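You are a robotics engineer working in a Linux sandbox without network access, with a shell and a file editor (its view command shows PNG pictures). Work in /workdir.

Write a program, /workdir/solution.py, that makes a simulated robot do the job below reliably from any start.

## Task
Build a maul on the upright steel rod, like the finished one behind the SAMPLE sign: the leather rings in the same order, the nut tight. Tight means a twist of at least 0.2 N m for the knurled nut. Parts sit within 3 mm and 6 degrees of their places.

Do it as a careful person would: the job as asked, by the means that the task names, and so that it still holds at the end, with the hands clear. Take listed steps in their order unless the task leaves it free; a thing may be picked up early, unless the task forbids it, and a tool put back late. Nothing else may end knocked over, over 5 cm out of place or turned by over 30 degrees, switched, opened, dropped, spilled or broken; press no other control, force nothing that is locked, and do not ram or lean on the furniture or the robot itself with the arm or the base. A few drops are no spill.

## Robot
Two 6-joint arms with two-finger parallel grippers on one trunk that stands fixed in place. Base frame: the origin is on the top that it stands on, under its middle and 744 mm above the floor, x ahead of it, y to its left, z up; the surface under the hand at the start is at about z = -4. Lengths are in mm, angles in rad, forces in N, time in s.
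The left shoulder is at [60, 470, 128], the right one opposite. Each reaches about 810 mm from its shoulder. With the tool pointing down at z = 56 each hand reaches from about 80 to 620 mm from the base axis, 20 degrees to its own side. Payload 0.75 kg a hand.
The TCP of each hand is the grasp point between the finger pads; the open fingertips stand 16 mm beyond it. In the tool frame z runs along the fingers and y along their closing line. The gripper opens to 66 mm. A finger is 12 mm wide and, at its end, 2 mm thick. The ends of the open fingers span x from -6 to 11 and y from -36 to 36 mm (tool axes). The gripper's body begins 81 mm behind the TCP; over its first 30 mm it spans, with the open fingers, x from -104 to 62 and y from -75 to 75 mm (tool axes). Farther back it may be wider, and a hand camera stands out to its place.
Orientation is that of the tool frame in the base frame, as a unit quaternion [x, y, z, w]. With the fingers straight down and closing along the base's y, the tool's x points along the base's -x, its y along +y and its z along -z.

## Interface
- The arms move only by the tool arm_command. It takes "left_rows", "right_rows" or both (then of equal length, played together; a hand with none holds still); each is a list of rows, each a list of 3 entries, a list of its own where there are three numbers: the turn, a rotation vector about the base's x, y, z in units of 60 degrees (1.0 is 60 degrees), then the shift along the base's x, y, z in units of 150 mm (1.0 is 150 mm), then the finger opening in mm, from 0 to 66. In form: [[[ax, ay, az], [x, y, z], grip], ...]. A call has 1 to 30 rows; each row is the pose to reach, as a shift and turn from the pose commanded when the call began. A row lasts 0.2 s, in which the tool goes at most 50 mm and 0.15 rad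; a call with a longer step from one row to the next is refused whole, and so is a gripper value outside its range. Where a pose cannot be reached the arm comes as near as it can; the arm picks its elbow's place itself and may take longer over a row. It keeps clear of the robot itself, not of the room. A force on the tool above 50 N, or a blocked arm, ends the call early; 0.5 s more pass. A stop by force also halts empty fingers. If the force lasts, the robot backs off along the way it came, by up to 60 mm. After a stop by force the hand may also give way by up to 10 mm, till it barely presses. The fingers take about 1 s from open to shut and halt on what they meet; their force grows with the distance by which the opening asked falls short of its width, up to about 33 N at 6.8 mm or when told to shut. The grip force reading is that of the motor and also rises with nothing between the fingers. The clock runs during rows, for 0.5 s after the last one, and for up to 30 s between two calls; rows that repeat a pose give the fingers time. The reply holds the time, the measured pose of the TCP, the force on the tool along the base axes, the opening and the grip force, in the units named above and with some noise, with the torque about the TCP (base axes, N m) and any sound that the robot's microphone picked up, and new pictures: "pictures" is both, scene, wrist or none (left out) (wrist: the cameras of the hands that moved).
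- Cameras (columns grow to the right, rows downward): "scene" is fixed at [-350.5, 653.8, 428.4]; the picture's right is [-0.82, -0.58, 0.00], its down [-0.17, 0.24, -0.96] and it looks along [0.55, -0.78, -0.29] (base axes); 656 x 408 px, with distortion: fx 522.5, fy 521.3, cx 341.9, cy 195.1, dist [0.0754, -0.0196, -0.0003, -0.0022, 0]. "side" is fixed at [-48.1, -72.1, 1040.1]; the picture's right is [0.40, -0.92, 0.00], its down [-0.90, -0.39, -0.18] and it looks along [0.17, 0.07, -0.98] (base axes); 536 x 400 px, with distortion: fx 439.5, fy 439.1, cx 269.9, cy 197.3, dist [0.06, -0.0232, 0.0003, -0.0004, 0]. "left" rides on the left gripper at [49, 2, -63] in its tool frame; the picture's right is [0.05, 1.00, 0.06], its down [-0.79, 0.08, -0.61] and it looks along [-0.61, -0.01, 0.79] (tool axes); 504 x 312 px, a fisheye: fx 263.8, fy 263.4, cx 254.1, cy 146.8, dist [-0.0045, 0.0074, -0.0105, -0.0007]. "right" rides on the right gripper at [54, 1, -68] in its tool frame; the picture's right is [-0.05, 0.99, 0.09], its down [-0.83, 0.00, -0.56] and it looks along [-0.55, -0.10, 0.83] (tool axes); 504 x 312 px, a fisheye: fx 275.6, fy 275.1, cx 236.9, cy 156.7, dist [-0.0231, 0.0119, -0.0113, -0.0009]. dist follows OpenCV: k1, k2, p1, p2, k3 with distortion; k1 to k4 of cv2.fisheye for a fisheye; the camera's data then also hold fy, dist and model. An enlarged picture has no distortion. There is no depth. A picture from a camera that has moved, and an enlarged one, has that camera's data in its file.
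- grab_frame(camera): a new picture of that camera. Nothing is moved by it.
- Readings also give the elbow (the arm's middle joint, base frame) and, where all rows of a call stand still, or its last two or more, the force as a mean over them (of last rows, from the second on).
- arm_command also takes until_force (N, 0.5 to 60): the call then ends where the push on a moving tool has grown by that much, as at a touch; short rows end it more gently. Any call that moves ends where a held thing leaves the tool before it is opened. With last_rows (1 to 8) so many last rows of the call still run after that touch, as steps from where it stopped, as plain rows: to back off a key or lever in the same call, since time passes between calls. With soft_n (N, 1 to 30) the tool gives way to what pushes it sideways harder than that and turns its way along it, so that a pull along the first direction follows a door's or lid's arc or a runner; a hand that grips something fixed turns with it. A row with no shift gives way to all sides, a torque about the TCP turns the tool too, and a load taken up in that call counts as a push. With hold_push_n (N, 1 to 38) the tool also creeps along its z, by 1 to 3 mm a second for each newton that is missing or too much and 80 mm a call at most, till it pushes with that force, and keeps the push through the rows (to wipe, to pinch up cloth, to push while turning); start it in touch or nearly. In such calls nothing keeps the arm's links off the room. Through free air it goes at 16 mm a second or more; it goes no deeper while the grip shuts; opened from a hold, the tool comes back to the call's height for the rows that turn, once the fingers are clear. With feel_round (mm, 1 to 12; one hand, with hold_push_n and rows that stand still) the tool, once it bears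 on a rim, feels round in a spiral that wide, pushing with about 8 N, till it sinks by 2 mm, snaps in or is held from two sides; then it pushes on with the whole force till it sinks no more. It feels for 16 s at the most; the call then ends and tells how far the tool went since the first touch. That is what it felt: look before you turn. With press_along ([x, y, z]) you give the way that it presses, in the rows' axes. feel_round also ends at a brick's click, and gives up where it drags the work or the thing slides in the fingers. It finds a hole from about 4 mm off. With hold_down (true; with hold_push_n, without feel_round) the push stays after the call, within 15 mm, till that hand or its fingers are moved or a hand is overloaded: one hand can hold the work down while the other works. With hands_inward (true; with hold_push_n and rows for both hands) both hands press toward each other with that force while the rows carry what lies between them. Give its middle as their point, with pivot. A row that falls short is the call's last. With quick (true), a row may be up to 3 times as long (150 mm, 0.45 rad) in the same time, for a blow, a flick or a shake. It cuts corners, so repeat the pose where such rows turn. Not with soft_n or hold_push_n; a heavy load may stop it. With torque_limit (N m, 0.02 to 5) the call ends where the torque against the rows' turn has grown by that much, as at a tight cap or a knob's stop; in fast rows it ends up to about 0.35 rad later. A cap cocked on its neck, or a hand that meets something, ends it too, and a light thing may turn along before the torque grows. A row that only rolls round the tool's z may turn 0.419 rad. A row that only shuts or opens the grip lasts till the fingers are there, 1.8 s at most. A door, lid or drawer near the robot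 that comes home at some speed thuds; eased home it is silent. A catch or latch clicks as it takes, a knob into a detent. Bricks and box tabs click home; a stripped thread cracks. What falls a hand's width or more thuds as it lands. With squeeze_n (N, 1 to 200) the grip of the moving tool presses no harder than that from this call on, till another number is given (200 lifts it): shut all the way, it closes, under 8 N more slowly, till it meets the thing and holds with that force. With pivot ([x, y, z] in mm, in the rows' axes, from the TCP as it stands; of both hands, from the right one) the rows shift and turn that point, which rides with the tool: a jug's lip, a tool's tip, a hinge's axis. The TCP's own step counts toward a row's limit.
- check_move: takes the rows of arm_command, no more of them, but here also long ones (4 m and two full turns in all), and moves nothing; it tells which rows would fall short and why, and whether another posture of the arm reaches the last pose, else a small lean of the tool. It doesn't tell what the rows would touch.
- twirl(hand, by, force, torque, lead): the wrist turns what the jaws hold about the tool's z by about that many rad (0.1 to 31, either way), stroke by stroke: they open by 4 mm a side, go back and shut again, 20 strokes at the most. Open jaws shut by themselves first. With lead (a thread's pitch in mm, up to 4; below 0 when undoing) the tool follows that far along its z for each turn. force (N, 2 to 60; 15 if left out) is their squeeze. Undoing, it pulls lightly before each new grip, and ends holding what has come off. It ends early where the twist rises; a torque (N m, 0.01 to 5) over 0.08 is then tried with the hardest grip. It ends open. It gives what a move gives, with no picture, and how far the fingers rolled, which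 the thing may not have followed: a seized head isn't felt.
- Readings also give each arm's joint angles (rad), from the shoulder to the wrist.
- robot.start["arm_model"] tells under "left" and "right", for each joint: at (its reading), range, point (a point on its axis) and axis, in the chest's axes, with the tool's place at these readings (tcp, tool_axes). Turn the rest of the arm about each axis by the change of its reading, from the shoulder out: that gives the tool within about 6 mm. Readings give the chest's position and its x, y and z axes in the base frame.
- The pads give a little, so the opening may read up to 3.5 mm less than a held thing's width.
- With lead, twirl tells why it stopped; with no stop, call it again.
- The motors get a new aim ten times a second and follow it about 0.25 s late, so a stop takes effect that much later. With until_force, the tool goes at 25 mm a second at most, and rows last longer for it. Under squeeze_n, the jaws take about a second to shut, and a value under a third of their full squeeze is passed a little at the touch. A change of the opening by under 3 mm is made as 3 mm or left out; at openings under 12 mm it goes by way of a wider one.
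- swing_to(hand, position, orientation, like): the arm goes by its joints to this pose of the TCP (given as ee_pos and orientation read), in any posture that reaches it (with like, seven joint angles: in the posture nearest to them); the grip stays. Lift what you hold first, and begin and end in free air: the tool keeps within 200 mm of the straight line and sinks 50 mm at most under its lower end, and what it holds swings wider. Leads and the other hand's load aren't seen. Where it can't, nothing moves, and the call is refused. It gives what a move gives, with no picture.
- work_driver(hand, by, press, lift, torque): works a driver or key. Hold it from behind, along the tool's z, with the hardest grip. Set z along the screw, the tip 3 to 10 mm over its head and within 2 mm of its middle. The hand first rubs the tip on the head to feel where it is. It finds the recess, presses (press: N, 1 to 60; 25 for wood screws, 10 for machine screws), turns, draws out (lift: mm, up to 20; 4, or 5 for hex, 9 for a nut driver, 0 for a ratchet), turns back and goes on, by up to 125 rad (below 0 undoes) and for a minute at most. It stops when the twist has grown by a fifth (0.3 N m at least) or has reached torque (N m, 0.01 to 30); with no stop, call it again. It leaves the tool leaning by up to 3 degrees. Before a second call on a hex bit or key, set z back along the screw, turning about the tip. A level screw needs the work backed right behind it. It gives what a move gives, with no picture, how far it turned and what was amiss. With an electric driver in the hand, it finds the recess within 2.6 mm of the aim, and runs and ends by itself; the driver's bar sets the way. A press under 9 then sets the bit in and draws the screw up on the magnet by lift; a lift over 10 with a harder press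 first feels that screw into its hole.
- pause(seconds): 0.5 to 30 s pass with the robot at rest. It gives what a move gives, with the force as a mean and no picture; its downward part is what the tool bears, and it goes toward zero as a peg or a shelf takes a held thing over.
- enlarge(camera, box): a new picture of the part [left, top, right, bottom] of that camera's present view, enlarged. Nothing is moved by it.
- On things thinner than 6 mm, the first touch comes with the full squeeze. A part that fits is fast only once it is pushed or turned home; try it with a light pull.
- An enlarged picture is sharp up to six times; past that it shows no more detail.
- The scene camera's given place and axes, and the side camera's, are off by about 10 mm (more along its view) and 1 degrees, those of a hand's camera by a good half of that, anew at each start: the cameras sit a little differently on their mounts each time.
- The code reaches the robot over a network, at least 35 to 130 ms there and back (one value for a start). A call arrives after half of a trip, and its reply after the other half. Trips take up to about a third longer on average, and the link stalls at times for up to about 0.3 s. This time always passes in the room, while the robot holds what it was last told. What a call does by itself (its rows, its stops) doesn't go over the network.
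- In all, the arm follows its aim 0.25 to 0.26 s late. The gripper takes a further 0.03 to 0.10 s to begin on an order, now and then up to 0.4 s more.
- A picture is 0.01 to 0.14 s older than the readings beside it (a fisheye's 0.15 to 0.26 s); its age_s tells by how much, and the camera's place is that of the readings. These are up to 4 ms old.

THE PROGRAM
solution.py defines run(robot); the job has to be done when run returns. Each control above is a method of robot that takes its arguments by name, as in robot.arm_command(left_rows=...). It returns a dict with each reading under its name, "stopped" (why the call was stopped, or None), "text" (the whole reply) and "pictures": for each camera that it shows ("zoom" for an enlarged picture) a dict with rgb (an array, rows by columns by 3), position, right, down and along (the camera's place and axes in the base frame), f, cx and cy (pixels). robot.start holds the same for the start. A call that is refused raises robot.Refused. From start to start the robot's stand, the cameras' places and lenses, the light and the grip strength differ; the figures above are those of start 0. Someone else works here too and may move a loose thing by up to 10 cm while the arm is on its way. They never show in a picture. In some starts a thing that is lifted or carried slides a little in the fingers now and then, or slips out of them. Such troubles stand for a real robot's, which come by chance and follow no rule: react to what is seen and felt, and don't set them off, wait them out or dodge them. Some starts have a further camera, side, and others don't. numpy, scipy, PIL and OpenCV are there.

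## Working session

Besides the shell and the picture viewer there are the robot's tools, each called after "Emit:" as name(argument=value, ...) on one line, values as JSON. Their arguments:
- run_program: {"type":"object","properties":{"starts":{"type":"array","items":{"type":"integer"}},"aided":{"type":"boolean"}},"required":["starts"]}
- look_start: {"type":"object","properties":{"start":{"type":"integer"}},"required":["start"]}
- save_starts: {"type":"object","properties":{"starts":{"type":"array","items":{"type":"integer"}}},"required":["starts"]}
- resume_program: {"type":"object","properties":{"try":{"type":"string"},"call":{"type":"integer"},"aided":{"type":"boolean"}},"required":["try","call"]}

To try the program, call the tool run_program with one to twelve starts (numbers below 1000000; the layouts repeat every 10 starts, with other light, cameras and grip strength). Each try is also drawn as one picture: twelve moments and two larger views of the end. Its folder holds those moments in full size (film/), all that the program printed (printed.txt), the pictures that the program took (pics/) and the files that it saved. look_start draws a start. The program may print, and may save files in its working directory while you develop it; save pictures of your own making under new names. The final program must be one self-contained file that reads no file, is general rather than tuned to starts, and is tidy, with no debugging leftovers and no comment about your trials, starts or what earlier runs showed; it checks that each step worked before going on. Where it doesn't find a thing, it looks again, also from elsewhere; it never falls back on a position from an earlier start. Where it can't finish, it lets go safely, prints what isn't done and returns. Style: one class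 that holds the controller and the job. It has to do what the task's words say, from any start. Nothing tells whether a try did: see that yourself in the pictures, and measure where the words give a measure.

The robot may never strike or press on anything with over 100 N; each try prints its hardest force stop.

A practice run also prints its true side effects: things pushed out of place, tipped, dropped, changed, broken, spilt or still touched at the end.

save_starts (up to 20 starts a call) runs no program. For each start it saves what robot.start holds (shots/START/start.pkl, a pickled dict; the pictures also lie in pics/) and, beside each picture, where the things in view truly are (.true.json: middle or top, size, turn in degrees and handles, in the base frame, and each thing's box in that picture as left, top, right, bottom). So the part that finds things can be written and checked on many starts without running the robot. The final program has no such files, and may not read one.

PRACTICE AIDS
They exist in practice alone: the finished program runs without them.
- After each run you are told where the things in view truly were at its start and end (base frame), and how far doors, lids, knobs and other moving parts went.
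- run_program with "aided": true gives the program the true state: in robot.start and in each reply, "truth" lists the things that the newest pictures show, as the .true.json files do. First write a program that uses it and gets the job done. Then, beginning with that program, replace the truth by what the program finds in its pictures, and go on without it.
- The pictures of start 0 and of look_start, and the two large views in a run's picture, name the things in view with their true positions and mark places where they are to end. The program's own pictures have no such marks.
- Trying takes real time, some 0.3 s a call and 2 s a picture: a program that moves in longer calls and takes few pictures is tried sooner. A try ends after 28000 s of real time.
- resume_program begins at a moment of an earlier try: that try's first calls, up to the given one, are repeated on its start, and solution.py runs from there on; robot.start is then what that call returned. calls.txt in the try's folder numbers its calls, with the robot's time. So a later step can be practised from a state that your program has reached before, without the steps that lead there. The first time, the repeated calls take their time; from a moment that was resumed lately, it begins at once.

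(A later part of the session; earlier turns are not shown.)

View /tmp/m.png

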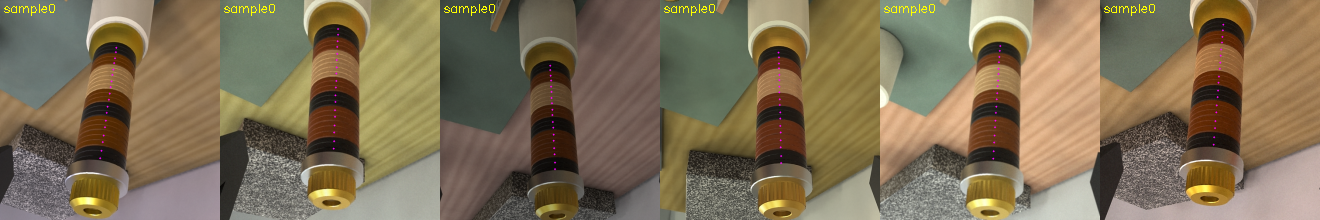

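```bash
cd /workdir && wc -l dev/maul.py && sed -n 1,420p dev/maul.py
```

```text
1158 dev/maul.py
"""Build a maul on the upright rod, like the sample.

Every thing of the job is a body of revolution. The hand cameras find it by its outline, and the same
sightings calibrate the arms. Each part is then measured in the fingers, brought over the rod's tip as
the same camera sees it, threaded on and checked on the stack. Lengths are in mm.
"""
from functools import partial
from types import SimpleNamespace as Record

import cv2
import numpy as np
from scipy.optimize import least_squares, linear_sum_assignment
from scipy.spatial.transform import Rotation

UP = np.array([0.0, 0.0, 1.0])
SIDE = {"left": 1, "right": -1}
JOINTS = [0, 1, 3, 4, 5, 6]
OPEN = 66.0
TIP = 16.0  # the fingertips stand this far beyond the TCP
PAD = 3.0  # and their middle this far along the tool's x
LINK_WEIGHTS = np.array([0, 7.8, 3.1, 4.0, 1.2, 6.9])  # N
FRICTION_LAG = np.array([2.2, 3.3, 6.0, 1.6, 2.6, 1.5]) / 1000  # rad by which a joint trails its command
LOAD_LAG = np.array([0, 1.3, 0, 0, 0, 0]) / 1000  # and more for each N m that it bears
MOTOR_SAG = np.array([0, 2.9, 2.4, 8, 8, 0]) / 1000  # rad by which a motor gives way to each N m of weight
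SQUEEZE = 20.0  # N
PITCH = 1.5
ROLL_RANGE = 2.8  # rad, either way
TIGHT = 0.26  # N m, with the wrist's own friction
TRIES = 5
# Upright cylinders (x, y, radius, top) round the trunk and the arms' feet.
OWN_BODY = [[0, 0, 52, 95], [-20, 0, 35, 200], [60, 470, 75, 170], [60, -470, 75, 170]]
OVERVIEWS = [(-85, 12, 0), (-20, 20, 0), (-160, 15, 0), (-100, 0, 20), (-60, 0, -20), (-80, -15, 0)]  # heading, pitch, roll
TIP_VIEWS = [(55, 0, 30), (45, -50, 15), (45, 50, 15), (28, 35, 30), (28, -35, 30), (28, 0, 30)]  # above, turn, lean
SURVEY_CENTRES = [(200, 120), (170, 20), (300, 40), (240, 230), (150, 160)]  # one for each try
RETRY_TURNS = [0, 18, -18, 36, -36]
SEARCH_STEPS = np.array([(60, 120), (20, -130), (170, 40), (170, -120), (80, 280), (20, -280)])
# How far an arm may be off its readings: joint offsets, sag per N m, the camera's mount, the arm's foot.
ERROR_SPREAD = np.r_[0.02, 0.02, 0.02, 0.05, 0.05, 0.05, 1e-6, 0.004, 0.005, 0.02, 0.02, 1e-6,
                     [0.003] * 3, [0.4] * 3, [0.004] * 3, [1.5] * 3]


def shape(profile, creases, hole=None):
    """A convex body of revolution: (radius, height) from foot to top, its visible creases, its bore and chamfer."""
    profile = np.array(profile, float)
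    height = profile[-1, 1]
    return Record(profile=profile - [0, height], creases=creases, hole=hole, height=height,
                  radius=profile[:, 0].max())


# Proportions of the things; their common scale is measured. A thing's place is the middle of its top.
SHAPES = {
    "ring": shape([(16, 0), (16.5, 0.5), (16.5, 10.5), (16, 11)], [3], (5.45, 0.5)),
    "pommel": shape([(18.6, 0), (19, 0.4), (19, 8.5), (18.5, 9)], [3], (5.5, 0.5)),
    "nut": shape([(13.97, 0), (13.87, 12), (11.05, 15)], [1, 2], (5.3, 0.6)),
    "collar": shape([(21, 0), (21.1, 7.5), (18.6, 12), (16.6, 15)], [3], (5.5, 0.5)),
    "head": shape([(25.5, 0), (27, 2), (24.6, 68.1), (22.6, 70)], [2, 3], (5.5, 0.3)),
    "stand": shape([(32, 0), (32, 6)], [1]),
    "tip": shape([(5.05, 0), (5.05, 10.6), (4.0, 12.4)], [1, 2]),
}
TOP_HEIGHT = {kind: body.height for kind, body in SHAPES.items()} | {"tip": 214.0}
MAUL = ["head", "collar"] + ["ring"] * 9 + ["pommel", "nut"]
SEATS = 7.8 + np.cumsum([SHAPES[kind].height for kind in MAUL])  # each part's top, over the board
RESTS = np.r_[SEATS[:-1], TOP_HEIGHT["tip"] + 10.5]  # and where it comes to rest when it is threaded on


# ---------------------------------------------------------------- geometry

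def unit(v):
    return v / (np.linalg.norm(v, axis=-1, keepdims=True) + 1e-12)


def pose(rotation, position):
    matrix = np.zeros(np.shape(rotation)[:-2] + (4, 4))
    matrix[..., :3, :3], matrix[..., :3, 3], matrix[..., 3, 3] = rotation, position, 1
    return matrix


def twist(x):
    """The pose given by a rotation vector and a shift."""
    return pose(Rotation.from_rotvec(x[:3]).as_matrix(), x[3:])


def difference(goal, start):
    """Rotation vector and shift, in base axes, that lead from one pose to another."""
    turn = Rotation.from_matrix(goal[:3, :3] @ start[:3, :3].T).as_rotvec()
    return np.r_[turn, goal[:3, 3] - start[:3, 3]]


def out_of(frame, points):
    return np.asarray(points) @ frame[:3, :3].T + frame[:3, 3]


def into(frame, points):
    return (np.asarray(points) - frame[:3, 3]) @ frame[:3, :3]


def downward(heading, pitch=0.0, roll=0.0):
    """Tool axes with the fingers down and the camera looking along the heading (degrees)."""
    return Rotation.from_euler("ZYX", [heading, pitch, roll], degrees=True).as_matrix() @ np.diag([-1.0, 1, -1])


def upright(top, heading):
    return pose(Rotation.from_euler("Z", heading, degrees=True).as_matrix(), top)


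def shifted(frame, shift):
    return pose(frame[:3, :3], frame[:3, 3] + shift)


def raised(frame, height):
    return shifted(frame, max(0, height - frame[2, 3]) * UP)


def chain(model, q):
    """Tool pose, joint axes and joint points of an arm, for one set of joint angles or many."""
    frame, axes, points = np.eye(4), [], []
    for k, (axis, point) in enumerate(zip(model.axes, model.points)):
        turn = Rotation.from_rotvec((q[..., k, None] - model.at[k]) * axis).as_matrix()
        frame = frame @ pose(turn, point - turn @ point)
        axes.append(frame[..., :3, :3] @ axis)
        points.append(frame[..., :3, :3] @ point + frame[..., :3, 3])
    return frame @ model.tool, np.stack(axes, -2), np.stack(points, -2)


def jacobian(tool, axes, points):
    return np.vstack([axes.T, np.cross(axes, tool[:3, 3] - points).T])


def gravity_torque(tool, axes, points):
    hand = tool[..., :3, :] @ [-10, 0, -100, 1]
    centres = np.concatenate([(points[..., :-1, :] + points[..., 1:, :]) / 2, hand[..., None, :]], -2)
    borne = np.triu(np.ones((6, 6))) * LINK_WEIGHTS
    return (axes * np.cross(borne @ centres - borne.sum(1)[:, None] * points, -UP)).sum(-1) / 1000


def friction_lag(model, q):
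    return FRICTION_LAG + LOAD_LAG * np.abs(gravity_torque(*chain(model, q)))


def command_for(model, q, lag=0.0):
    """The pose to command so that the soft joints come to rest at q, trailing by the given lag."""
    return chain(model, q + lag - MOTOR_SAG * gravity_torque(*chain(model, q)))[0]


# ---------------------------------------------------------------- cameras

def lens_project(lens, points):
    """Pixels of points given in the camera's frame."""
    if lens.get("model") == "fisheye":
        side = np.hypot(points[..., 0], points[..., 1]) + 1e-9
        angle = np.arctan2(side, points[..., 2])
        gain = angle * np.polyval([*lens["dist"][::-1], 1], angle ** 2) / side
    else:
        gain = 1 / np.maximum(points[..., 2], 1e-3)
    return points[..., :2] * gain[..., None] * [lens["f"], lens.get("fy", lens["f"])] + [lens["cx"], lens["cy"]]


def sample(image, pixels):
    """The image's values at a 2-D array of pixel positions."""
    return cv2.remap(image, pixels.astype(np.float32), None, cv2.INTER_LINEAR, borderMode=cv2.BORDER_REPLICATE)


def inside(image, pixels, margin):
    return ((pixels >= margin) & (pixels <= np.array(image.shape[1::-1]) - 1 - margin)).all(-1)


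def across(lens, points, tangents):
    """Pixels of outline points (camera frame) and the outline's normals there."""
    pixels = lens_project(lens, points)
    along = unit(lens_project(lens, points + 0.1 * tangents) - pixels)
    return pixels, along[..., ::-1] * [1, -1]


def nearest_edges(image, pixels, normals, reach):
    """For each pixel: how far along its normal the most likely edge lies, and how strong that is."""
    steps = np.arange(-reach - 1.5, reach + 1.6, 0.5)
    line = pixels[:, None] + steps[:, None] * normals[:, None]
    aside = normals[:, None, ::-1] * [1, -1]
    values = sum(sample(image, line + k * aside) for k in (-1.5, 0, 1.5)) / 3
    slope, steps = np.linalg.norm(values[:, 4:] - values[:, :-4], axis=2), steps[3:-3]
    before, middle, after = slope[:, :-2], slope[:, 1:-1], slope[:, 2:]
    merit = ((middle >= before) & (middle > after)) * np.sqrt(middle) * np.exp(-(steps / reach) ** 2)
    best = np.arange(len(pixels)), merit.argmax(1)
    bend = np.maximum(2 * middle[best] - before[best] - after[best], 1e-6)
    fraction = np.clip((after[best] - before[best]) / (2 * bend), -1, 1)
    return steps[best[1]] + 0.5 * fraction, middle[best] * (merit[best] > 0)


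def fit_edges(lens, image, model, spread, reaches, usable):
    """Fit the parameters of model(x) -> (points, tangents) to the image's edges, starting from zero.

    Returns them, and for each point in use whether an edge was found on it.
    """
    x, spread = np.zeros(len(spread)), np.asarray(spread, float)
    for reach in reaches:
        use = usable(x)
        if use.sum() < 12:
            return x, np.zeros(1, bool)
        pixels, normals = across(lens, *(part[use] for part in model(x)))
        offset, strength = nearest_edges(image, pixels, normals, reach)
        slopes = np.array([((lens_project(lens, model(x + 1e-3 * step)[0][use]) - pixels) * normals).sum(1) * 1e3
                           for step in np.diag(spread)]).T
        trust, miss = strength ** 2 / (strength ** 2 + 8 ** 2), offset
        for width in (reach, reach / 2, reach / 4, reach / 4):
            weighted = slopes.T * trust / (1 + (miss / width) ** 2) ** 2
            change = np.linalg.solve(weighted @ slopes + np.eye(len(x)), weighted @ offset - x / spread)
            miss = offset - slopes @ change
        x = x + change * spread
    return x, (np.abs(miss) < 0.45 * reaches[-1]) & (strength > 4)


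def edge_directions(image, floor):
    """For each pixel the doubled angle of its edge normal as a vector, of length 0 (flat) to 1 (sharp edge)."""
    image = cv2.GaussianBlur(image, (0, 0), 0.8)
    gx, gy = cv2.Sobel(image, -1, 1, 0) / 8, cv2.Sobel(image, -1, 0, 1) / 8
    xx, yy, xy = (gx * gx).sum(2), (gy * gy).sum(2), (gx * gy).sum(2)
    energy = xx + yy
    norm = 0.5 * energy + 0.5 * cv2.dilate(energy, np.ones((3, 3))) + floor ** 2
    return np.dstack([xx - yy, 2 * xy]) / norm[..., None]


def doubled(normals):
    return np.stack([normals[..., 0] ** 2 - normals[..., 1] ** 2, 2 * normals[..., 0] * normals[..., 1]], -1)


# ---------------------------------------------------------------- fingers

def finger_corners(opening):
    """The outline of one finger as the hand's camera sees it: near outer edge, tip, far inner edge."""
    inner = opening / 2 - 0.3
    return np.array([[16.5, inner + 19.0, -24], [8.4, inner + 1.65, TIP], [8.4, inner, TIP], [-1.5, inner, TIP],
                     [-17.6, inner + 4.5, -29]])


def camera_mount(lens, image, nominal, opening):
    """The camera's pose in the tool frame, from the outline of the fingers, and how well that fits."""
    corners = finger_corners(opening)
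    pieces = [(a + (np.arange(n)[:, None] + 0.8) / (n + 0.6) * (b - a), np.tile(unit(b - a), (n, 1)))
              for a, b, n in zip(corners, corners[1:], (24, 2, 8, 24))]
    points, tangents = (np.vstack(part) for part in zip(*pieces))
    points, tangents = np.vstack([points, points * [1, -1, 1]]), np.vstack([tangents, tangents * [-1, 1, -1]])
    shifts = np.mgrid[-16:16.1:1.0, -16:16.1:1.0, -18:18.1:2.0].reshape(3, -1).T
    local = into(nominal, points[::2])
    normals = across(lens, local, tangents[::2] @ nominal[:3, :3])[1]
    pixels, light = lens_project(lens, local - shifts[:, None]), np.log(image.mean(2) + 10)
    contrast = np.clip(sample(light, pixels - 3 * normals) - sample(light, pixels + 3 * normals), -0.4, 0.4)
    rough = nominal @ pose(np.eye(3), shifts[contrast.mean(1).argmax()])

    def model(x):
        mount = rough @ twist(x)
        return into(mount, points), tangents @ mount[:3, :3]

    x, found = fit_edges(lens, image, model, [0.02] * 3 + [4] * 3, (6, 4, 3, 2, 2),
                         lambda x: inside(image, lens_project(lens, model(x)[0]), 4))
    return rough @ twist(x), found.mean()


def in_sight(view, points, margin=3):
    """Which points (camera frame) lie in the picture and not behind a finger."""
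    free = points[..., 2] > 1
    for lens in (view.lens, view.whole):
        free &= inside(lens["rgb"], lens_project(lens, points), margin)
    flat = points[..., :2] / np.maximum(points[..., 2:], 1)
    for hull in view.fingers:
        sides, away = np.roll(hull, -1, 0) - hull, flat[..., None, :] - hull
        free &= ((sides[:, 0] * away[..., 1] - sides[:, 1] * away[..., 0]) / np.hypot(*sides.T) < -0.012).any(-1)
    return free


def finger_hulls(mount, opening):
    corners = finger_corners(opening)
    corners = np.vstack([corners, corners[0] + [6, 7, -16], corners[-1] + [-11, 3, -32], corners[-1] + [-11, 26, -32]])
    sides = [into(mount, corners * [1, side, 1]) for side in (1, -1)]
    return [cv2.convexHull((c[:, :2] / c[:, 2:]).astype(np.float32))[:, 0].astype(float) for c in sides]


def block(x, y, z):
    """Points that fill a box."""
    return np.stack(np.meshgrid(*(np.linspace(a, b, int(abs(b - a) / 14) + 2) for a, b in (x, y, z))), -1).reshape(-1, 3)


HAND_POINTS = np.vstack([block((-20, 20), (-75, 75), (-72, -98)), block((-33, 33), (-75, 75), (-81, -98)),
                         block((44, 62), (-14, 14), (-62, -92)), block((-108, -33), (-21, 21), (-88, -130)),
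                         block((-32, 32), (-32, 32), (-98, -230))])


def finger_points(opening):
    depths = np.array([0, 5, 10, 16, 24, 34, 46, 58, 72])
    return np.array([[PAD + sign * min(6 + 0.36 * depth, 31), side * (opening / 2 + 2 + min(0.44 * depth, 28)), TIP - depth]
                     for depth in depths for sign in (-1, 0, 1) for side in (1, -1)])


# ---------------------------------------------------------------- finding round things

def outline(body, eye):
    """Points and tangents of the edges that an eye sees of a shape, all in the shape's frame."""
    radii, heights = body.profile.T
    outward, upward = np.diff(heights), -np.diff(radii)
    spacing, points, tangents = body.radius / 8, [], []

    def rim(radius, height):
        angles = np.linspace(0, 2 * np.pi, max(24, int(2 * np.pi * radius / spacing)), endpoint=False)
        radial = np.c_[np.cos(angles), np.sin(angles), 0 * angles]
        return radius * radial + height * UP, np.cross(UP, radial), radial

    for k, (radius, height) in enumerate(body.profile):
        ring, along, radial = rim(radius, height)
        facing = outward * ((radial @ eye)[:, None] - radii[:-1]) + upward * (eye[2] - heights[:-1]) > 0
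        facing = np.c_[np.full(len(ring), eye[2] < heights[0]), facing, np.full(len(ring), eye[2] > 0)]
        seen = facing[:, k] | facing[:, k + 1] if k in body.creases else facing[:, k] ^ facing[:, k + 1]
        points.append(ring[seen])
        tangents.append(along[seen])
    for k in np.flatnonzero(outward > 0):
        grazing = (radii[k] - upward[k] * (eye[2] - heights[k]) / outward[k]) / (np.hypot(*eye[:2]) + 1e-9)
        for sign in (1, -1) if abs(grazing) < 1 else ():
            angle = np.arctan2(eye[1], eye[0]) + sign * np.arccos(grazing)
            low, high = np.outer(radii[k:k + 2], [np.cos(angle), np.sin(angle), 0]) + np.outer(heights[k:k + 2], UP)
            count = int(np.linalg.norm(np.cross(high - low, unit(eye - low))) / spacing + 0.5)
            points.append(low + (np.arange(count)[:, None] + 0.5) / max(count, 1) * (high - low))
            tangents.append(np.tile(unit(high - low), (count, 1)))
    if body.hole:
        bore, chamfer = body.hole
        floor, along, radial = rim(bore, -body.height)
        through = np.hypot(*(floor + (eye - floor) * body.height / (eye[2] + body.height))[:, :2].T) < bore - 1.5
        facing = eye[2] + bore > radial @ eye
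        points += [np.where(facing[:, None], bore * radial - chamfer * UP, (bore + chamfer) * radial), floor[through]]
        tangents += [along, along[through]]
    return np.vstack(points), np.vstack(tangents)


def match_outline(view, body, scale, place, slack, sizes):
    """Slide a shape's outline over the picture, about a guessed pose; gives the best top (camera frame)."""
    frame = np.linalg.inv(view.frame) @ place
    top = frame[:3, 3]
    points, tangents = outline(body, into(frame, np.zeros(3)) / scale)
    pixels, normals = across(view.lens, out_of(frame, points * scale), tangents @ frame[:3, :3].T)
    sideways = unit(np.cross(top, [[0, 1, 0], np.cross(top, [0, 1, 0])]))
    middle = lens_project(view.lens, top)
    per_mm = lens_project(view.lens, top + sideways) - middle
    level = max(0, int(2 * np.log2(np.linalg.norm(per_mm, axis=1).min() * body.radius * scale / 20)))
    shrink = 2 ** (-level / 2)
    if level not in view.fields:
        small = cv2.resize(view.image, None, fx=shrink, fy=shrink, interpolation=cv2.INTER_AREA)
        view.fields[level] = np.pad(cv2.GaussianBlur(edge_directions(small, 1.5), (0, 0), 0.7), ((1, 1), (1, 1), (0, 0)))
    count = min(60, int(np.linalg.norm(per_mm, axis=1).max() * shrink * slack / 1.2) + 1)
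    shifts = np.mgrid[-count:count + 1, -count:count + 1].reshape(2, -1).T * slack / count
    scores = []
    for size in sizes:
        at = (middle + (pixels - middle) * size + (shifts @ per_mm)[:, None] + 0.5) * shrink + 0.5
        scores.append(np.einsum("spk,pk->s", sample(view.fields[level], at), doubled(normals)) / len(pixels))
    size, shift = np.unravel_index(np.argmax(scores), np.shape(scores))
    return unit(top + shifts[shift] @ sideways) * np.linalg.norm(top) / sizes[size], scores[size][shift]


def locate(view, body, scale, top, slack, sizes=(0.96, 1, 1.04), lean=1e-4, axes=np.eye(3)):
    """Find a shape near a guessed top: its top and axis, and the share of its outline that is really there."""
    rough, score = match_outline(view, body, scale, pose(axes, top), slack, sizes)
    frame = pose(view.frame[:3, :3].T @ axes, rough)
    size = body.radius * scale * view.lens["f"] / np.linalg.norm(rough)
    last = max(2.0, size / 40)
    for reaches in ((max(2.5, size / 12), max(2.0, size / 20)), (1.3 * last, last, last)):
        points, tangents = outline(body, into(frame, np.zeros(3)) / scale)
        start = pose(view.frame[:3, :3].T @ axes, frame[:3, 3]) if lean < 0.01 else frame

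        def model(x):
            moved = start @ twist(np.r_[x[3:], 0, x[:3]])
            return out_of(moved, points * scale), tangents @ moved[:3, :3].T

        x, found = fit_edges(view.lens, view.image, model, [0.05 * np.linalg.norm(rough)] * 3 + [lean] * 2, reaches,
                             lambda x: in_sight(view, model(x)[0]))
        frame = start @ twist(np.r_[x[3:], 0, x[:3]])
    place = view.frame @ frame
    return Record(top=place[:3, 3], axis=place[:3, 2], place=place, ray=frame[:3, 3] / scale, size=size, score=score,
                  support=found.mean(), seen=len(found) / len(points))


def tone(view, points):
    """Redness, yellowness and brightness that the picture shows at a 2-D array of points."""
    colours = sample(view.image, lens_project(view.lens, into(view.frame, points)))
    colour = np.log(np.median(colours.reshape(-1, 3), 0) + 3)
    return np.r_[-np.diff(colour), colour.mean()]


def face_tone(view, place, inner, outer):
    """The tone of a top face between two radii."""
    angles = np.linspace(0, 2 * np.pi, 24, endpoint=False)
    radii = np.linspace(inner, outer, 6)[1:-1, None, None]
    return tone(view, out_of(place, radii * np.c_[np.cos(angles), np.sin(angles), 0 * angles]))


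def side_tone(view, body, scale, top):
    """The tone of an upright shape's side."""
    facing = np.arctan2(*(view.frame[:3, 3] - top)[1::-1]) + np.linspace(-1, 1, 21)
    rim = top + scale * body.radius * np.c_[np.cos(facing), np.sin(facing), 0 * facing]
    return tone(view, rim - np.linspace(0.3, 0.75, 7)[:, None, None] * scale * body.height * UP)


def unlike(wanted, tones):
    """How far the tones in which a thing was seen are from a wanted one."""
    return (((wanted - np.median(tones, 0)) * [1, 0.4, 0.35]) ** 2).sum()


def material_fits(kind, face, middle):
    """Whether the tones of a top face and of its middle go with a kind of thing."""
    red, yellow, bright = face
    if kind == "stand":
        return red + yellow > max(0.3, middle[:2].sum() + 0.25)
    if kind == "ring":
        return red > 0.42 or yellow - red < 0.3 and (red + yellow > 0.33 or bright < 4.5)
    if kind in ("nut", "collar"):
        return yellow - red > 0.22 and red < 0.42
    return red + yellow < 0.35 and bright > 4.4


def stack_edges(view, feet, scale):
    """For each foot point, how much of a finished maul's two flanks the picture shows above it."""
    heights = np.arange(14.0, SEATS[-3], 8)
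    radii = np.interp(heights, [SEATS[0] - 68, SEATS[0], SEATS[1]], [27, 24.6, 16.5])
    sideways = unit(np.cross(feet - view.frame[:3, 3], UP))[:, None]
    flanks = np.hstack([sign * radii[:, None] * sideways + heights[:, None] * UP for sign in (1, -1)])
```

```bash
cd /workdir && sed -n 420,820p dev/maul.py
```

```text
    flanks = np.hstack([sign * radii[:, None] * sideways + heights[:, None] * UP for sign in (1, -1)])
    local = into(view.frame, feet[:, None] + scale * flanks)
    pixels, normals = across(view.lens, local, UP @ view.frame[:3, :3])
    field = cv2.GaussianBlur(edge_directions(view.image, 2.0), (0, 0), 1.2)
    return ((sample(field, pixels) * doubled(normals)).sum(-1) * in_sight(view, local)).sum(1)


def round_spots(view, level):
    """Places on a level plane where the picture shows something round, the clearest first."""
    cell = 1.25
    grid = np.dstack(np.meshgrid(np.arange(-80, 560, cell), np.arange(-500, 500, cell)))
    ground = np.dstack([grid, np.full(grid.shape[:2], level)])
    local = into(view.frame, ground)
    coarse = local[::4, ::4]
    steep = (view.frame[2, 3] - level) > 0.55 * np.linalg.norm(coarse, axis=2)
    free = cv2.resize((in_sight(view, coarse) & steep).astype(np.float32), grid.shape[1::-1])
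    field = edge_directions(sample(view.image, lens_project(view.lens, local)), 2.0) * free[..., None]
    offsets = np.dstack(np.meshgrid(*[np.arange(-32, 33) * cell] * 2))
    distance, radial = np.linalg.norm(offsets, axis=2), doubled(unit(offsets))

    def circle(radius):
        band = np.exp(-0.5 * ((distance - radius) / 1.2) ** 2)
        return sum(cv2.filter2D(field[..., k], -1, (band * radial[..., k] / band.sum()).astype(np.float32))
                   for k in (0, 1))

    rims = np.max([circle(radius) for radius in np.arange(11.0, 37, 1.6)], 0)
    score = cv2.GaussianBlur(rims + 0.4 * np.maximum(circle(6.0), 0), (0, 0), 1) * (free > 0.9)
    spots = []
    while len(spots) < 22 and score.max() > 0.3:
        row, column = np.unravel_index(score.argmax(), score.shape)
        spots.append(ground[row, column])
        cv2.circle(score, (int(column), int(row)), int(20 / cell), 0, -1)
    return spots


def on_level(eye, point, level):
    """Where the line of sight through a point meets a level plane."""
    return eye + (point - eye) * (level - eye[2]) / (point[2] - eye[2])


def height_over(eye, point, foot):
    """The height at which the line of sight through a point passes the vertical over a foot point."""
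    return eye[2] + (point[2] - eye[2]) * np.hypot(*(foot - eye)[:2]) / np.hypot(*(point - eye)[:2])


# ---------------------------------------------------------------- the controller and the job

class MaulBuilder:
    def __init__(self, robot):
        self.robot = robot
        self.arms = [self.describe_arm(name) for name in SIDE]
        self.scale = 1.0
        self.board = 4.0
        self.things = []
        self.sightings = []
        self.overviews = []
        self.stand = self.tip = self.sample = None
        self.ring_tones = []
        self.built = 0
        self.attempt = 0
        self.last_place = np.array([200.0, 0.0])
        self.setbacks = (RuntimeError, robot.Refused)
        self.take_readings(robot.start)
        for arm in self.arms:
            arm.command = command_for(arm.model, arm.q)

    # ------------------------------------------------------------ arms

    def describe_arm(self, name):
        start = self.robot.start
        data, lens = start["arm_model"][name], start["pictures"][name]
        chest = pose(np.transpose(start["chest axes"]), start["chest position"])
        model = Record(at=np.array(data["at"])[JOINTS], limits=np.array(data["range"])[JOINTS].T,
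                       axes=unit(np.array(data["axis"])[JOINTS]) @ chest[:3, :3].T,
                       points=out_of(chest, np.array(data["point"])[JOINTS]),
                       tool=chest @ pose(Rotation.from_matrix(np.transpose(data["tool_axes"])).as_matrix(), data["tcp"]))
        tool = pose(Rotation.from_quat(start[name + "_orientation"]).as_matrix(), start[name + "_ee_pos"])
        axes = Rotation.from_matrix(np.transpose([lens["right"], lens["down"], lens["along"]])).as_matrix()
        return Record(name=name, side=SIDE[name], model=model, lens=lens, errors=np.zeros(len(ERROR_SPREAD)),
                      mount=np.linalg.inv(tool) @ pose(axes, lens["position"]), lag=np.zeros(6), grip=OPEN, hold=None)

    def take_readings(self, reply):
        """Keep each arm's joint angles, sharpened by the reading of its pose, its opening and its force."""
        for arm in self.arms:
            if arm.name + "_ee_pos" not in reply:
                continue
            q = np.array(reply[arm.name + "_joint angles"])[JOINTS]
            read = pose(Rotation.from_quat(reply[arm.name + "_orientation"]).as_matrix(), reply[arm.name + "_ee_pos"])
            links = chain(arm.model, q)
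            trust = np.repeat([1 / 0.0012, 1 / 0.15], 3)
            rows = np.vstack([jacobian(*links) * trust[:, None], np.eye(6) / 0.0007])
            arm.q = q + np.linalg.lstsq(rows, np.r_[difference(read, links[0]) * trust, np.zeros(6)], rcond=None)[0]
            arm.wrist = arm.q[5] * np.sign(links[1][5] @ read[:3, 2])
            arm.opening = reply[arm.name + "_opening"]
            arm.force = np.array(reply.get(arm.name + "_mean force", reply[arm.name + "_ft_force"]))
            arm.twist = -read[:3, 2] @ reply[arm.name + "_ft_torque"]
        return reply

    @staticmethod
    def true_tool(arm, q=None, errors=None):
        """The tool's true pose at motor angles q: the joints sit off their readings and sag under gravity."""
        q, errors = arm.q if q is None else q, arm.errors if errors is None else errors
        sag = errors[6:12] * gravity_torque(*chain(arm.model, q))
        return twist(errors[18:]) @ chain(arm.model, q + errors[:6] + sag)[0]

    def joints_for(self, arm, goal, q=None):
        """Motor angles that put the true tool at the goal, or None."""
        q = arm.q if q is None else q
        for _ in range(30):
            miss = difference(goal, self.true_tool(arm, q))
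            if np.abs(miss * [300, 300, 300, 1, 1, 1]).max() < 0.03:
                q = np.r_[q[:5], (q[5] + np.pi) % (2 * np.pi) - np.pi]
                low, high = arm.model.limits + [[0.03, 0.03, 0.37, 0.03, 0.03, 0.03], [-0.03] * 6]
                stuck = (arm.q < low) | (arm.q > high)
                return q if ((q > low) & (q < high) | stuck & (np.abs(q - arm.q) < 0.1)).all() else None
            step = np.linalg.lstsq(jacobian(*chain(arm.model, q)), miss, rcond=None)[0]
            q = q + step / max(1, np.abs(step).max() / 0.5)
        return None

    def send(self, arm, commands, **options):
        """Command a pose for each row. Tells why the call was stopped, if it was."""
        steps = [difference(command, arm.command) for command in commands]
        rows = [[(step[:3] / np.radians(60)).tolist(), (step[3:] / 150).tolist(), float(arm.grip)] for step in steps]
        reply = self.take_readings(self.robot.arm_command(**{arm.name + "_rows": rows}, **options))
        arm.command = command_for(arm.model, arm.q, arm.lag) if reply["stopped"] else commands[-1]
        return reply["stopped"]

    def play(self, arm, course, pressing=False, **options):
        """Send the arm along a course of joint angles, each with its lag. In free air, learn from where it ends."""
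        arm.lag = course[-1][1]
        if stop := self.send(arm, command_for(arm.model, *np.swapaxes(course, 0, 1)), **options):
            raise RuntimeError(f"the {arm.name} hand was stopped: {stop}")
        if not pressing:
            turn, shift = np.split(difference(command_for(arm.model, arm.q, arm.lag), arm.command), 2)
            arm.command = pose(Rotation.from_rotvec(0.3 * turn).as_matrix() @ arm.command[:3, :3],
                               arm.command[:3, 3] + 0.65 * shift)

    def relax(self, arm):
        """Stay where the arm is, but stop pushing against friction or the work."""
        self.play(arm, [(arm.q, np.zeros(6))] * 2, pressing=True)

    def roll(self, arm, angle, pace=0.4, lead=0.0, **options):
        """Turn the hand about its own axis, advancing by the lead for each turn. Tells why it was stopped."""
        angles = np.linspace(0, angle, int(abs(angle) / pace) + 2)[1:]
        screws = [twist([0, 0, turned, 0, 0, lead * turned / (2 * np.pi)]) for turned in (*angles, angle)]
        return self.send(arm, arm.command @ screws, **options)

    def move(self, arm, *goals, step=35.0, **options):
        """Take the true tool along straight lines through the goals, by so many mm a row."""
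        turned, course = arm.q, [np.array([arm.q, arm.lag])]
        for goal in goals:
            first, lag = course[-1]
            last, start = self.joints_for(arm, goal, first), self.true_tool(arm, first)
            if last is None:
                raise RuntimeError(f"the {arm.name} hand cannot reach {goal[:3, 3].round()}")
            way = difference(goal, start)
            count = int(max(np.linalg.norm(way[3:]) / step, np.linalg.norm(way[:3]) / 0.12, np.abs(last - first).max() / 0.12)) + 1
            for share in np.arange(1, count + 1) / count:
                blend = first + share * (last - first)
                q = self.joints_for(arm, pose(self.true_tool(arm, blend)[:3, :3], start[:3, 3] + share * way[3:]), blend)
                q = blend if q is None else q
                turning = np.abs(q - turned) > 0.001
                lag = np.where(turning, np.sign(q - turned) * friction_lag(arm.model, q), lag)
                turned = np.where(turning, q, turned)
                row = difference(*chain(arm.model, np.array([q + lag, course[-1].sum(0)]))[0])
                pieces = int(max(np.linalg.norm(row[:3]) / 0.14, np.linalg.norm(row[3:]) / 46)) + 1
                course.extend(np.linspace(course[-1], [q, lag], pieces + 1)[1:])
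        course.append(course[-1])
        for part in np.array_split(course, len(course) // 25 + 1):
            self.play(arm, part, **options)

    def settle(self, arm, goal, tolerance):
        """Close in on a nearby goal till the tool is within the tolerance."""
        for count in range(6):
            miss = difference(goal, self.true_tool(arm))
            if np.hypot(*miss[3:5]) < tolerance and abs(miss[5]) < 1.2 * tolerance:
                return
            if count > 1 and np.linalg.norm(miss[3:]) > 4.5:
                raise RuntimeError(f"something is in the {arm.name} hand's way")
            self.move(arm, goal, step=12)

    def set_grip(self, arm, opening, **options):
        arm.grip = opening
        self.send(arm, [arm.command] * 3, **options)

    def safe_height(self, hold):
        """The height of the TCP at which the hand and its load pass over the rod and the sample."""
        return self.level("tip") + 22 + (TIP if hold is None else max(TIP, hold.hang))

    def travel(self, arm, goal):
        """Go to a goal over the top of everything."""
        here, height = self.true_tool(arm), self.safe_height(arm.hold)
        self.move(arm, *(raised(end, height) for end in (here, goal) if end[2, 3] < height - 3), goal)

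    def park(self, arm):
        self.travel(arm, pose(downward(-85 * arm.side, 8), [190, 370 * arm.side, 310]))

    @staticmethod
    def bearing(arm, point):
        return np.degrees(np.arctan2(*(point[:2] - arm.model.points[0, :2])[::-1]))

    # ------------------------------------------------------------ looking

    def camera(self, arm, q=None):
        return self.true_tool(arm, q) @ arm.mount @ twist(arm.errors[12:18])

    def view_of(self, arm, lens):
        return Record(lens=lens, whole=arm.lens, image=lens["rgb"].astype(np.float32), q=arm.q,
                      frame=self.camera(arm), fingers=finger_hulls(arm.mount, arm.opening), fields={})

    def look(self, arm):
        return self.view_of(arm, self.robot.grab_frame(camera=arm.name)["pictures"][arm.name])

    def look_closely(self, arm, point, radius):
        """An enlarged view of a ball round a point."""
        height, width = arm.lens["rgb"].shape[:2]
        local = into(self.camera(arm), point)
        half = np.clip(arm.lens["f"] * radius / np.linalg.norm(local), 36, 130)
        middle = np.clip(lens_project(arm.lens, local), half, [width - half, height - half])
        box = [int(value) for value in (*(middle - half), *(middle + half))]
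        return self.view_of(arm, self.robot.enlarge(camera=arm.name, box=box)["pictures"]["zoom"])

    def viewpoint(self, arm, target, height, heading, pitch=0.0, roll=0.0, slant=22.0):
        """The tool pose at a height from which the camera sees the target clear of the fingers."""
        axes = downward(heading, pitch, roll)
        sight = axes @ [-np.sin(np.radians(slant)), 0, np.cos(np.radians(slant))]
        offset = axes @ arm.mount[:3, 3]
        return pose(axes, target + sight * (height + offset[2] - target[2]) / sight[2] - offset)

    # ------------------------------------------------------------ the map of the board

    def level(self, kind):
        return self.board + self.scale * TOP_HEIGHT[kind]

    def top_of(self, thing):
        return np.r_[thing.xy, self.level(thing.kind)]

    def note(self, arm, thing, found):
        self.sightings.append(Record(arm=arm, q=arm.q, thing=thing, ray=found.ray, size=found.size))

    def calibrate(self):
        """Solve for the arms' errors, the board's height, the things' scale and places from all sightings."""
        things = list({id(s.thing): s.thing for s in self.sightings}.values())
        number = {id(thing): k for k, thing in enumerate(things)}
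        heights, groups = np.array([TOP_HEIGHT[thing.kind] for thing in things]), []
        for k, arm in enumerate(self.arms):
            own = [(s.q, number[id(s.thing)], s.ray, s.size) for s in self.sightings if s.arm is arm]
            if own:
                q, which, rays, sizes = map(np.array, zip(*own))
                groups.append((k, *np.unique(q, axis=0, return_inverse=True), which, rays, sizes))

        def unpack(x):
            errors, (board, scale), places = np.split(x, [2 * len(ERROR_SPREAD), 2 * len(ERROR_SPREAD) + 2])
            return errors.reshape(2, -1) * ERROR_SPREAD, board, scale, places.reshape(-1, 2)

        def misfit(x):
            errors, board, scale, places = unpack(x)
            tops, parts = np.c_[places, board + scale * heights], []
            for k, q, shot, which, rays, sizes in groups:
                arm = self.arms[k]
                cameras = (self.true_tool(arm, q, errors[k]) @ arm.mount @ twist(errors[k, 12:18]))[shot.ravel()]
                local = np.einsum("ni,nij->nj", tops[which] - cameras[:, :3, 3], cameras[:, :3, :3])
                distance = np.linalg.norm(local, axis=1)
                miss = np.c_[np.cross(unit(local), unit(rays)) / (0.0006 + 0.15 / distance[:, None]),
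                             np.log(distance / scale / np.linalg.norm(rays, axis=1)) / (0.003 + 0.3 / sizes)]
                square = (miss ** 2).sum(1, keepdims=True) / 9 + 1e-9
                parts.append((miss * np.sqrt(np.log1p(square) / square) ** softness).ravel())
            return np.concatenate([(errors / ERROR_SPREAD).ravel(), [(board - 4) / 8, (scale - 1) / 0.06], *parts])

        x = np.concatenate([*(arm.errors / ERROR_SPREAD for arm in self.arms), [self.board, self.scale],
                            *(thing.xy for thing in things)])
        for softness in (0.6, 1.0):
            x = least_squares(misfit, x, x_scale="jac", max_nfev=12, ftol=1e-3).x
        errors, self.board, self.scale, places = unpack(x)
        for arm, own in zip(self.arms, errors):
            arm.errors = own
        for thing, xy in zip(things, places):
            thing.xy = xy

    def identify(self, arm, spot, doubt):
        """What stands at a round spot, by its outline and material; doubt is the share by which sizes may be off."""
        view, best = self.look_closely(arm, spot, 65), None
        eye = view.frame[:3, 3]
        for kind in ("stand", *set(MAUL)):
            body, top = SHAPES[kind], on_level(eye, spot, self.level(kind))
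            found = locate(view, body, self.scale, top, 9, np.arange(1.04 - doubt, 0.97 + doubt, 0.04), doubt / 3)
            outer = self.scale * body.profile[-1, 0]
            found.kind, found.xy = kind, on_level(eye, found.top, self.level(kind))[:2]
            found.tone = face_tone(view, found.place, 0.55 * outer, outer)
            fits = material_fits(kind, found.tone, face_tone(view, found.place, 0.2 * outer, 0.45 * outer))
            found.merit = found.score + 0.5 * found.support + (0.25 if fits else -0.2 * (kind == "stand"))
            off_size = abs(np.log(np.linalg.norm(found.top - eye) / np.linalg.norm(top - eye)))
            if found.seen > 0.7 and off_size < doubt and found.merit > (best.merit if best else 1.15):
                best = found
        return best

    def scan(self, arm, doubt=0.04):
        """Enter in the map what the hand's camera sees below it."""
        view, finds, blanks = self.look(arm), [], 0
        for spot in round_spots(view, self.level("ring")):
            found = self.identify(arm, spot, doubt)
            if found and all(np.linalg.norm(found.xy - other.xy) > 20 for other in finds):
                finds.append(found)
            elif (blanks := blanks + 1) > 6:
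                break
        pairs = [(found, thing) for found in finds for thing in self.things if found.kind == thing.kind]
        gaps = np.reshape([thing.xy - found.xy for found, thing in pairs], (-1, 2))
        votes = np.array([0.3 + 1 / (1 + unlike(found.tone, thing.tones) / 0.04) for found, thing in pairs])
        shift = max([np.zeros(2), *gaps[np.hypot(*gaps.T) < 3000 * doubt ** 2]],
                    key=lambda trial: votes @ np.exp(-(np.hypot(*(gaps - trial).T) / 14) ** 2))
        for found in finds:
            known = [thing for (same, thing), gap in zip(pairs, gaps) if same is found and np.hypot(*gap - shift) < 22]
            thing = known[0] if known else Record(kind=found.kind, tones=[], merit=0)
            thing.xy, thing.merit = found.xy + shift, max(thing.merit, found.merit)
            thing.tones.append(found.tone)
            self.things = [thing] + [other for other in self.things if other is not thing]
            found.thing = thing
        return view, finds

    def drop_doubles(self):
        """Where two things are mapped at one place, keep the clearer."""
        kept = []
        for thing in sorted(self.things, key=lambda thing: -thing.merit):
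            if all(np.linalg.norm(thing.xy - other.xy) > 22 for other in kept):
                kept.append(thing)
        self.things = kept

    def overview(self, arm, middle, heading, pitch, roll):
        """Go to look down on a place, leaning no more than the arm needs. Tells whether it can be reached."""
        for lean in range(0, 41, 8):
            goal = self.viewpoint(arm, np.r_[middle, self.board], 295, heading * arm.side, pitch - lean, roll * arm.side, 26)
            if self.joints_for(arm, goal) is not None and np.hypot(*goal[:2, 3]) > 110:
                self.take_turn(arm)
                self.travel(arm, goal)
                return True
        return False

    def survey(self, arm):
        """Map the board on an arm's side, and calibrate the arm on the things that lie there."""
        mapped, self.things = self.things, [self.stand] if self.stand else []
        centre = np.multiply(SURVEY_CENTRES[self.attempt], [1, arm.side])
        try:
            for attitude in OVERVIEWS:
                nearest = sorted((thing.xy for thing in self.things), key=lambda xy: -arm.side * xy[1])[:5]
                if not self.overview(arm, np.mean([centre, centre, *nearest], 0), *attitude):
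                    continue
                view, finds = self.scan(arm, 0.16)
                self.overviews.append((arm, view))
                for found in finds:
                    self.note(arm, found.thing, found)
                if finds:
                    self.calibrate()
                    self.drop_doubles()
        finally:
            self.things = mapped + [thing for thing in self.things if len(thing.tones) > 1]
        self.stand = max((t for t in self.things if t.kind == "stand"), key=lambda t: len(t.tones), default=None)
        self.drop_doubles()
        if self.stand is None:
            raise RuntimeError("the rod's stand was not found")

    def fit_mount(self, arm):
        """Find how the camera sits on the hand, from the fingers in two pictures with different backgrounds."""
        if self.attempt:
            self.roll(arm, 0.4 * arm.side)
        mount, fit = camera_mount(arm.lens, (self.look(arm).image + arm.lens["rgb"]) / 2, arm.mount, OPEN)
        if fit < 0.4:
            raise RuntimeError(f"the {arm.name} camera does not show the fingers")
        arm.mount = mount

    def sight(self, arm, kind, top, slack, **options):
        """Measure a thing near an expected top; None if it isn't there."""
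        body = SHAPES[kind]
        view = self.look_closely(arm, top - self.scale * min(body.height / 2, 15) * UP,
                                 self.scale * np.hypot(body.radius, body.height / 2) + slack + 3)
        found = locate(view, body, self.scale, top, slack, **options)
        outer = self.scale * body.profile[-1, 0]
        found.view, found.kind, found.tones = view, kind, [face_tone(view, found.place, 0.55 * outer, outer)]
        return found if found.support > 0.55 and found.seen > 0.4 else None

    def find_tip(self, arm):
        """Look at the rod's tip from several sides, in the postures in which the arm will work there."""
        self.tip = self.tip or Record(kind="tip", xy=self.stand.xy)
        count = 0
        for above, turn, lean in TIP_VIEWS:
            top = self.top_of(self.tip)
            heading = self.bearing(arm, top) + turn + RETRY_TURNS[self.attempt]
            goal = self.viewpoint(arm, top, top[2] + above, heading, -lean, slant=18)
            if self.joints_for(arm, goal) is not None and (count or above > 40):
                self.move(arm, goal)
                found = self.sight(arm, "tip", top, 6 if count else 16, sizes=np.arange(0.88, 1.13, 0.04))
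                if found:
                    count += 1
                    self.note(arm, self.tip, found)
                    self.calibrate()
        if count < 2:
            raise RuntimeError("the rod's tip was not found")

    def read_sample(self):
        """Find the finished maul, read its rings from the side and pair each with the loose ring most like it."""
        feet = np.r_[self.stand.xy, self.board] + np.mgrid[-120:320:4, -320:320:4, :1].reshape(3, -1).T
        feet = feet[np.min([np.linalg.norm(feet[:, :2] - thing.xy, axis=1) for thing in self.things], 0) > 35]
```

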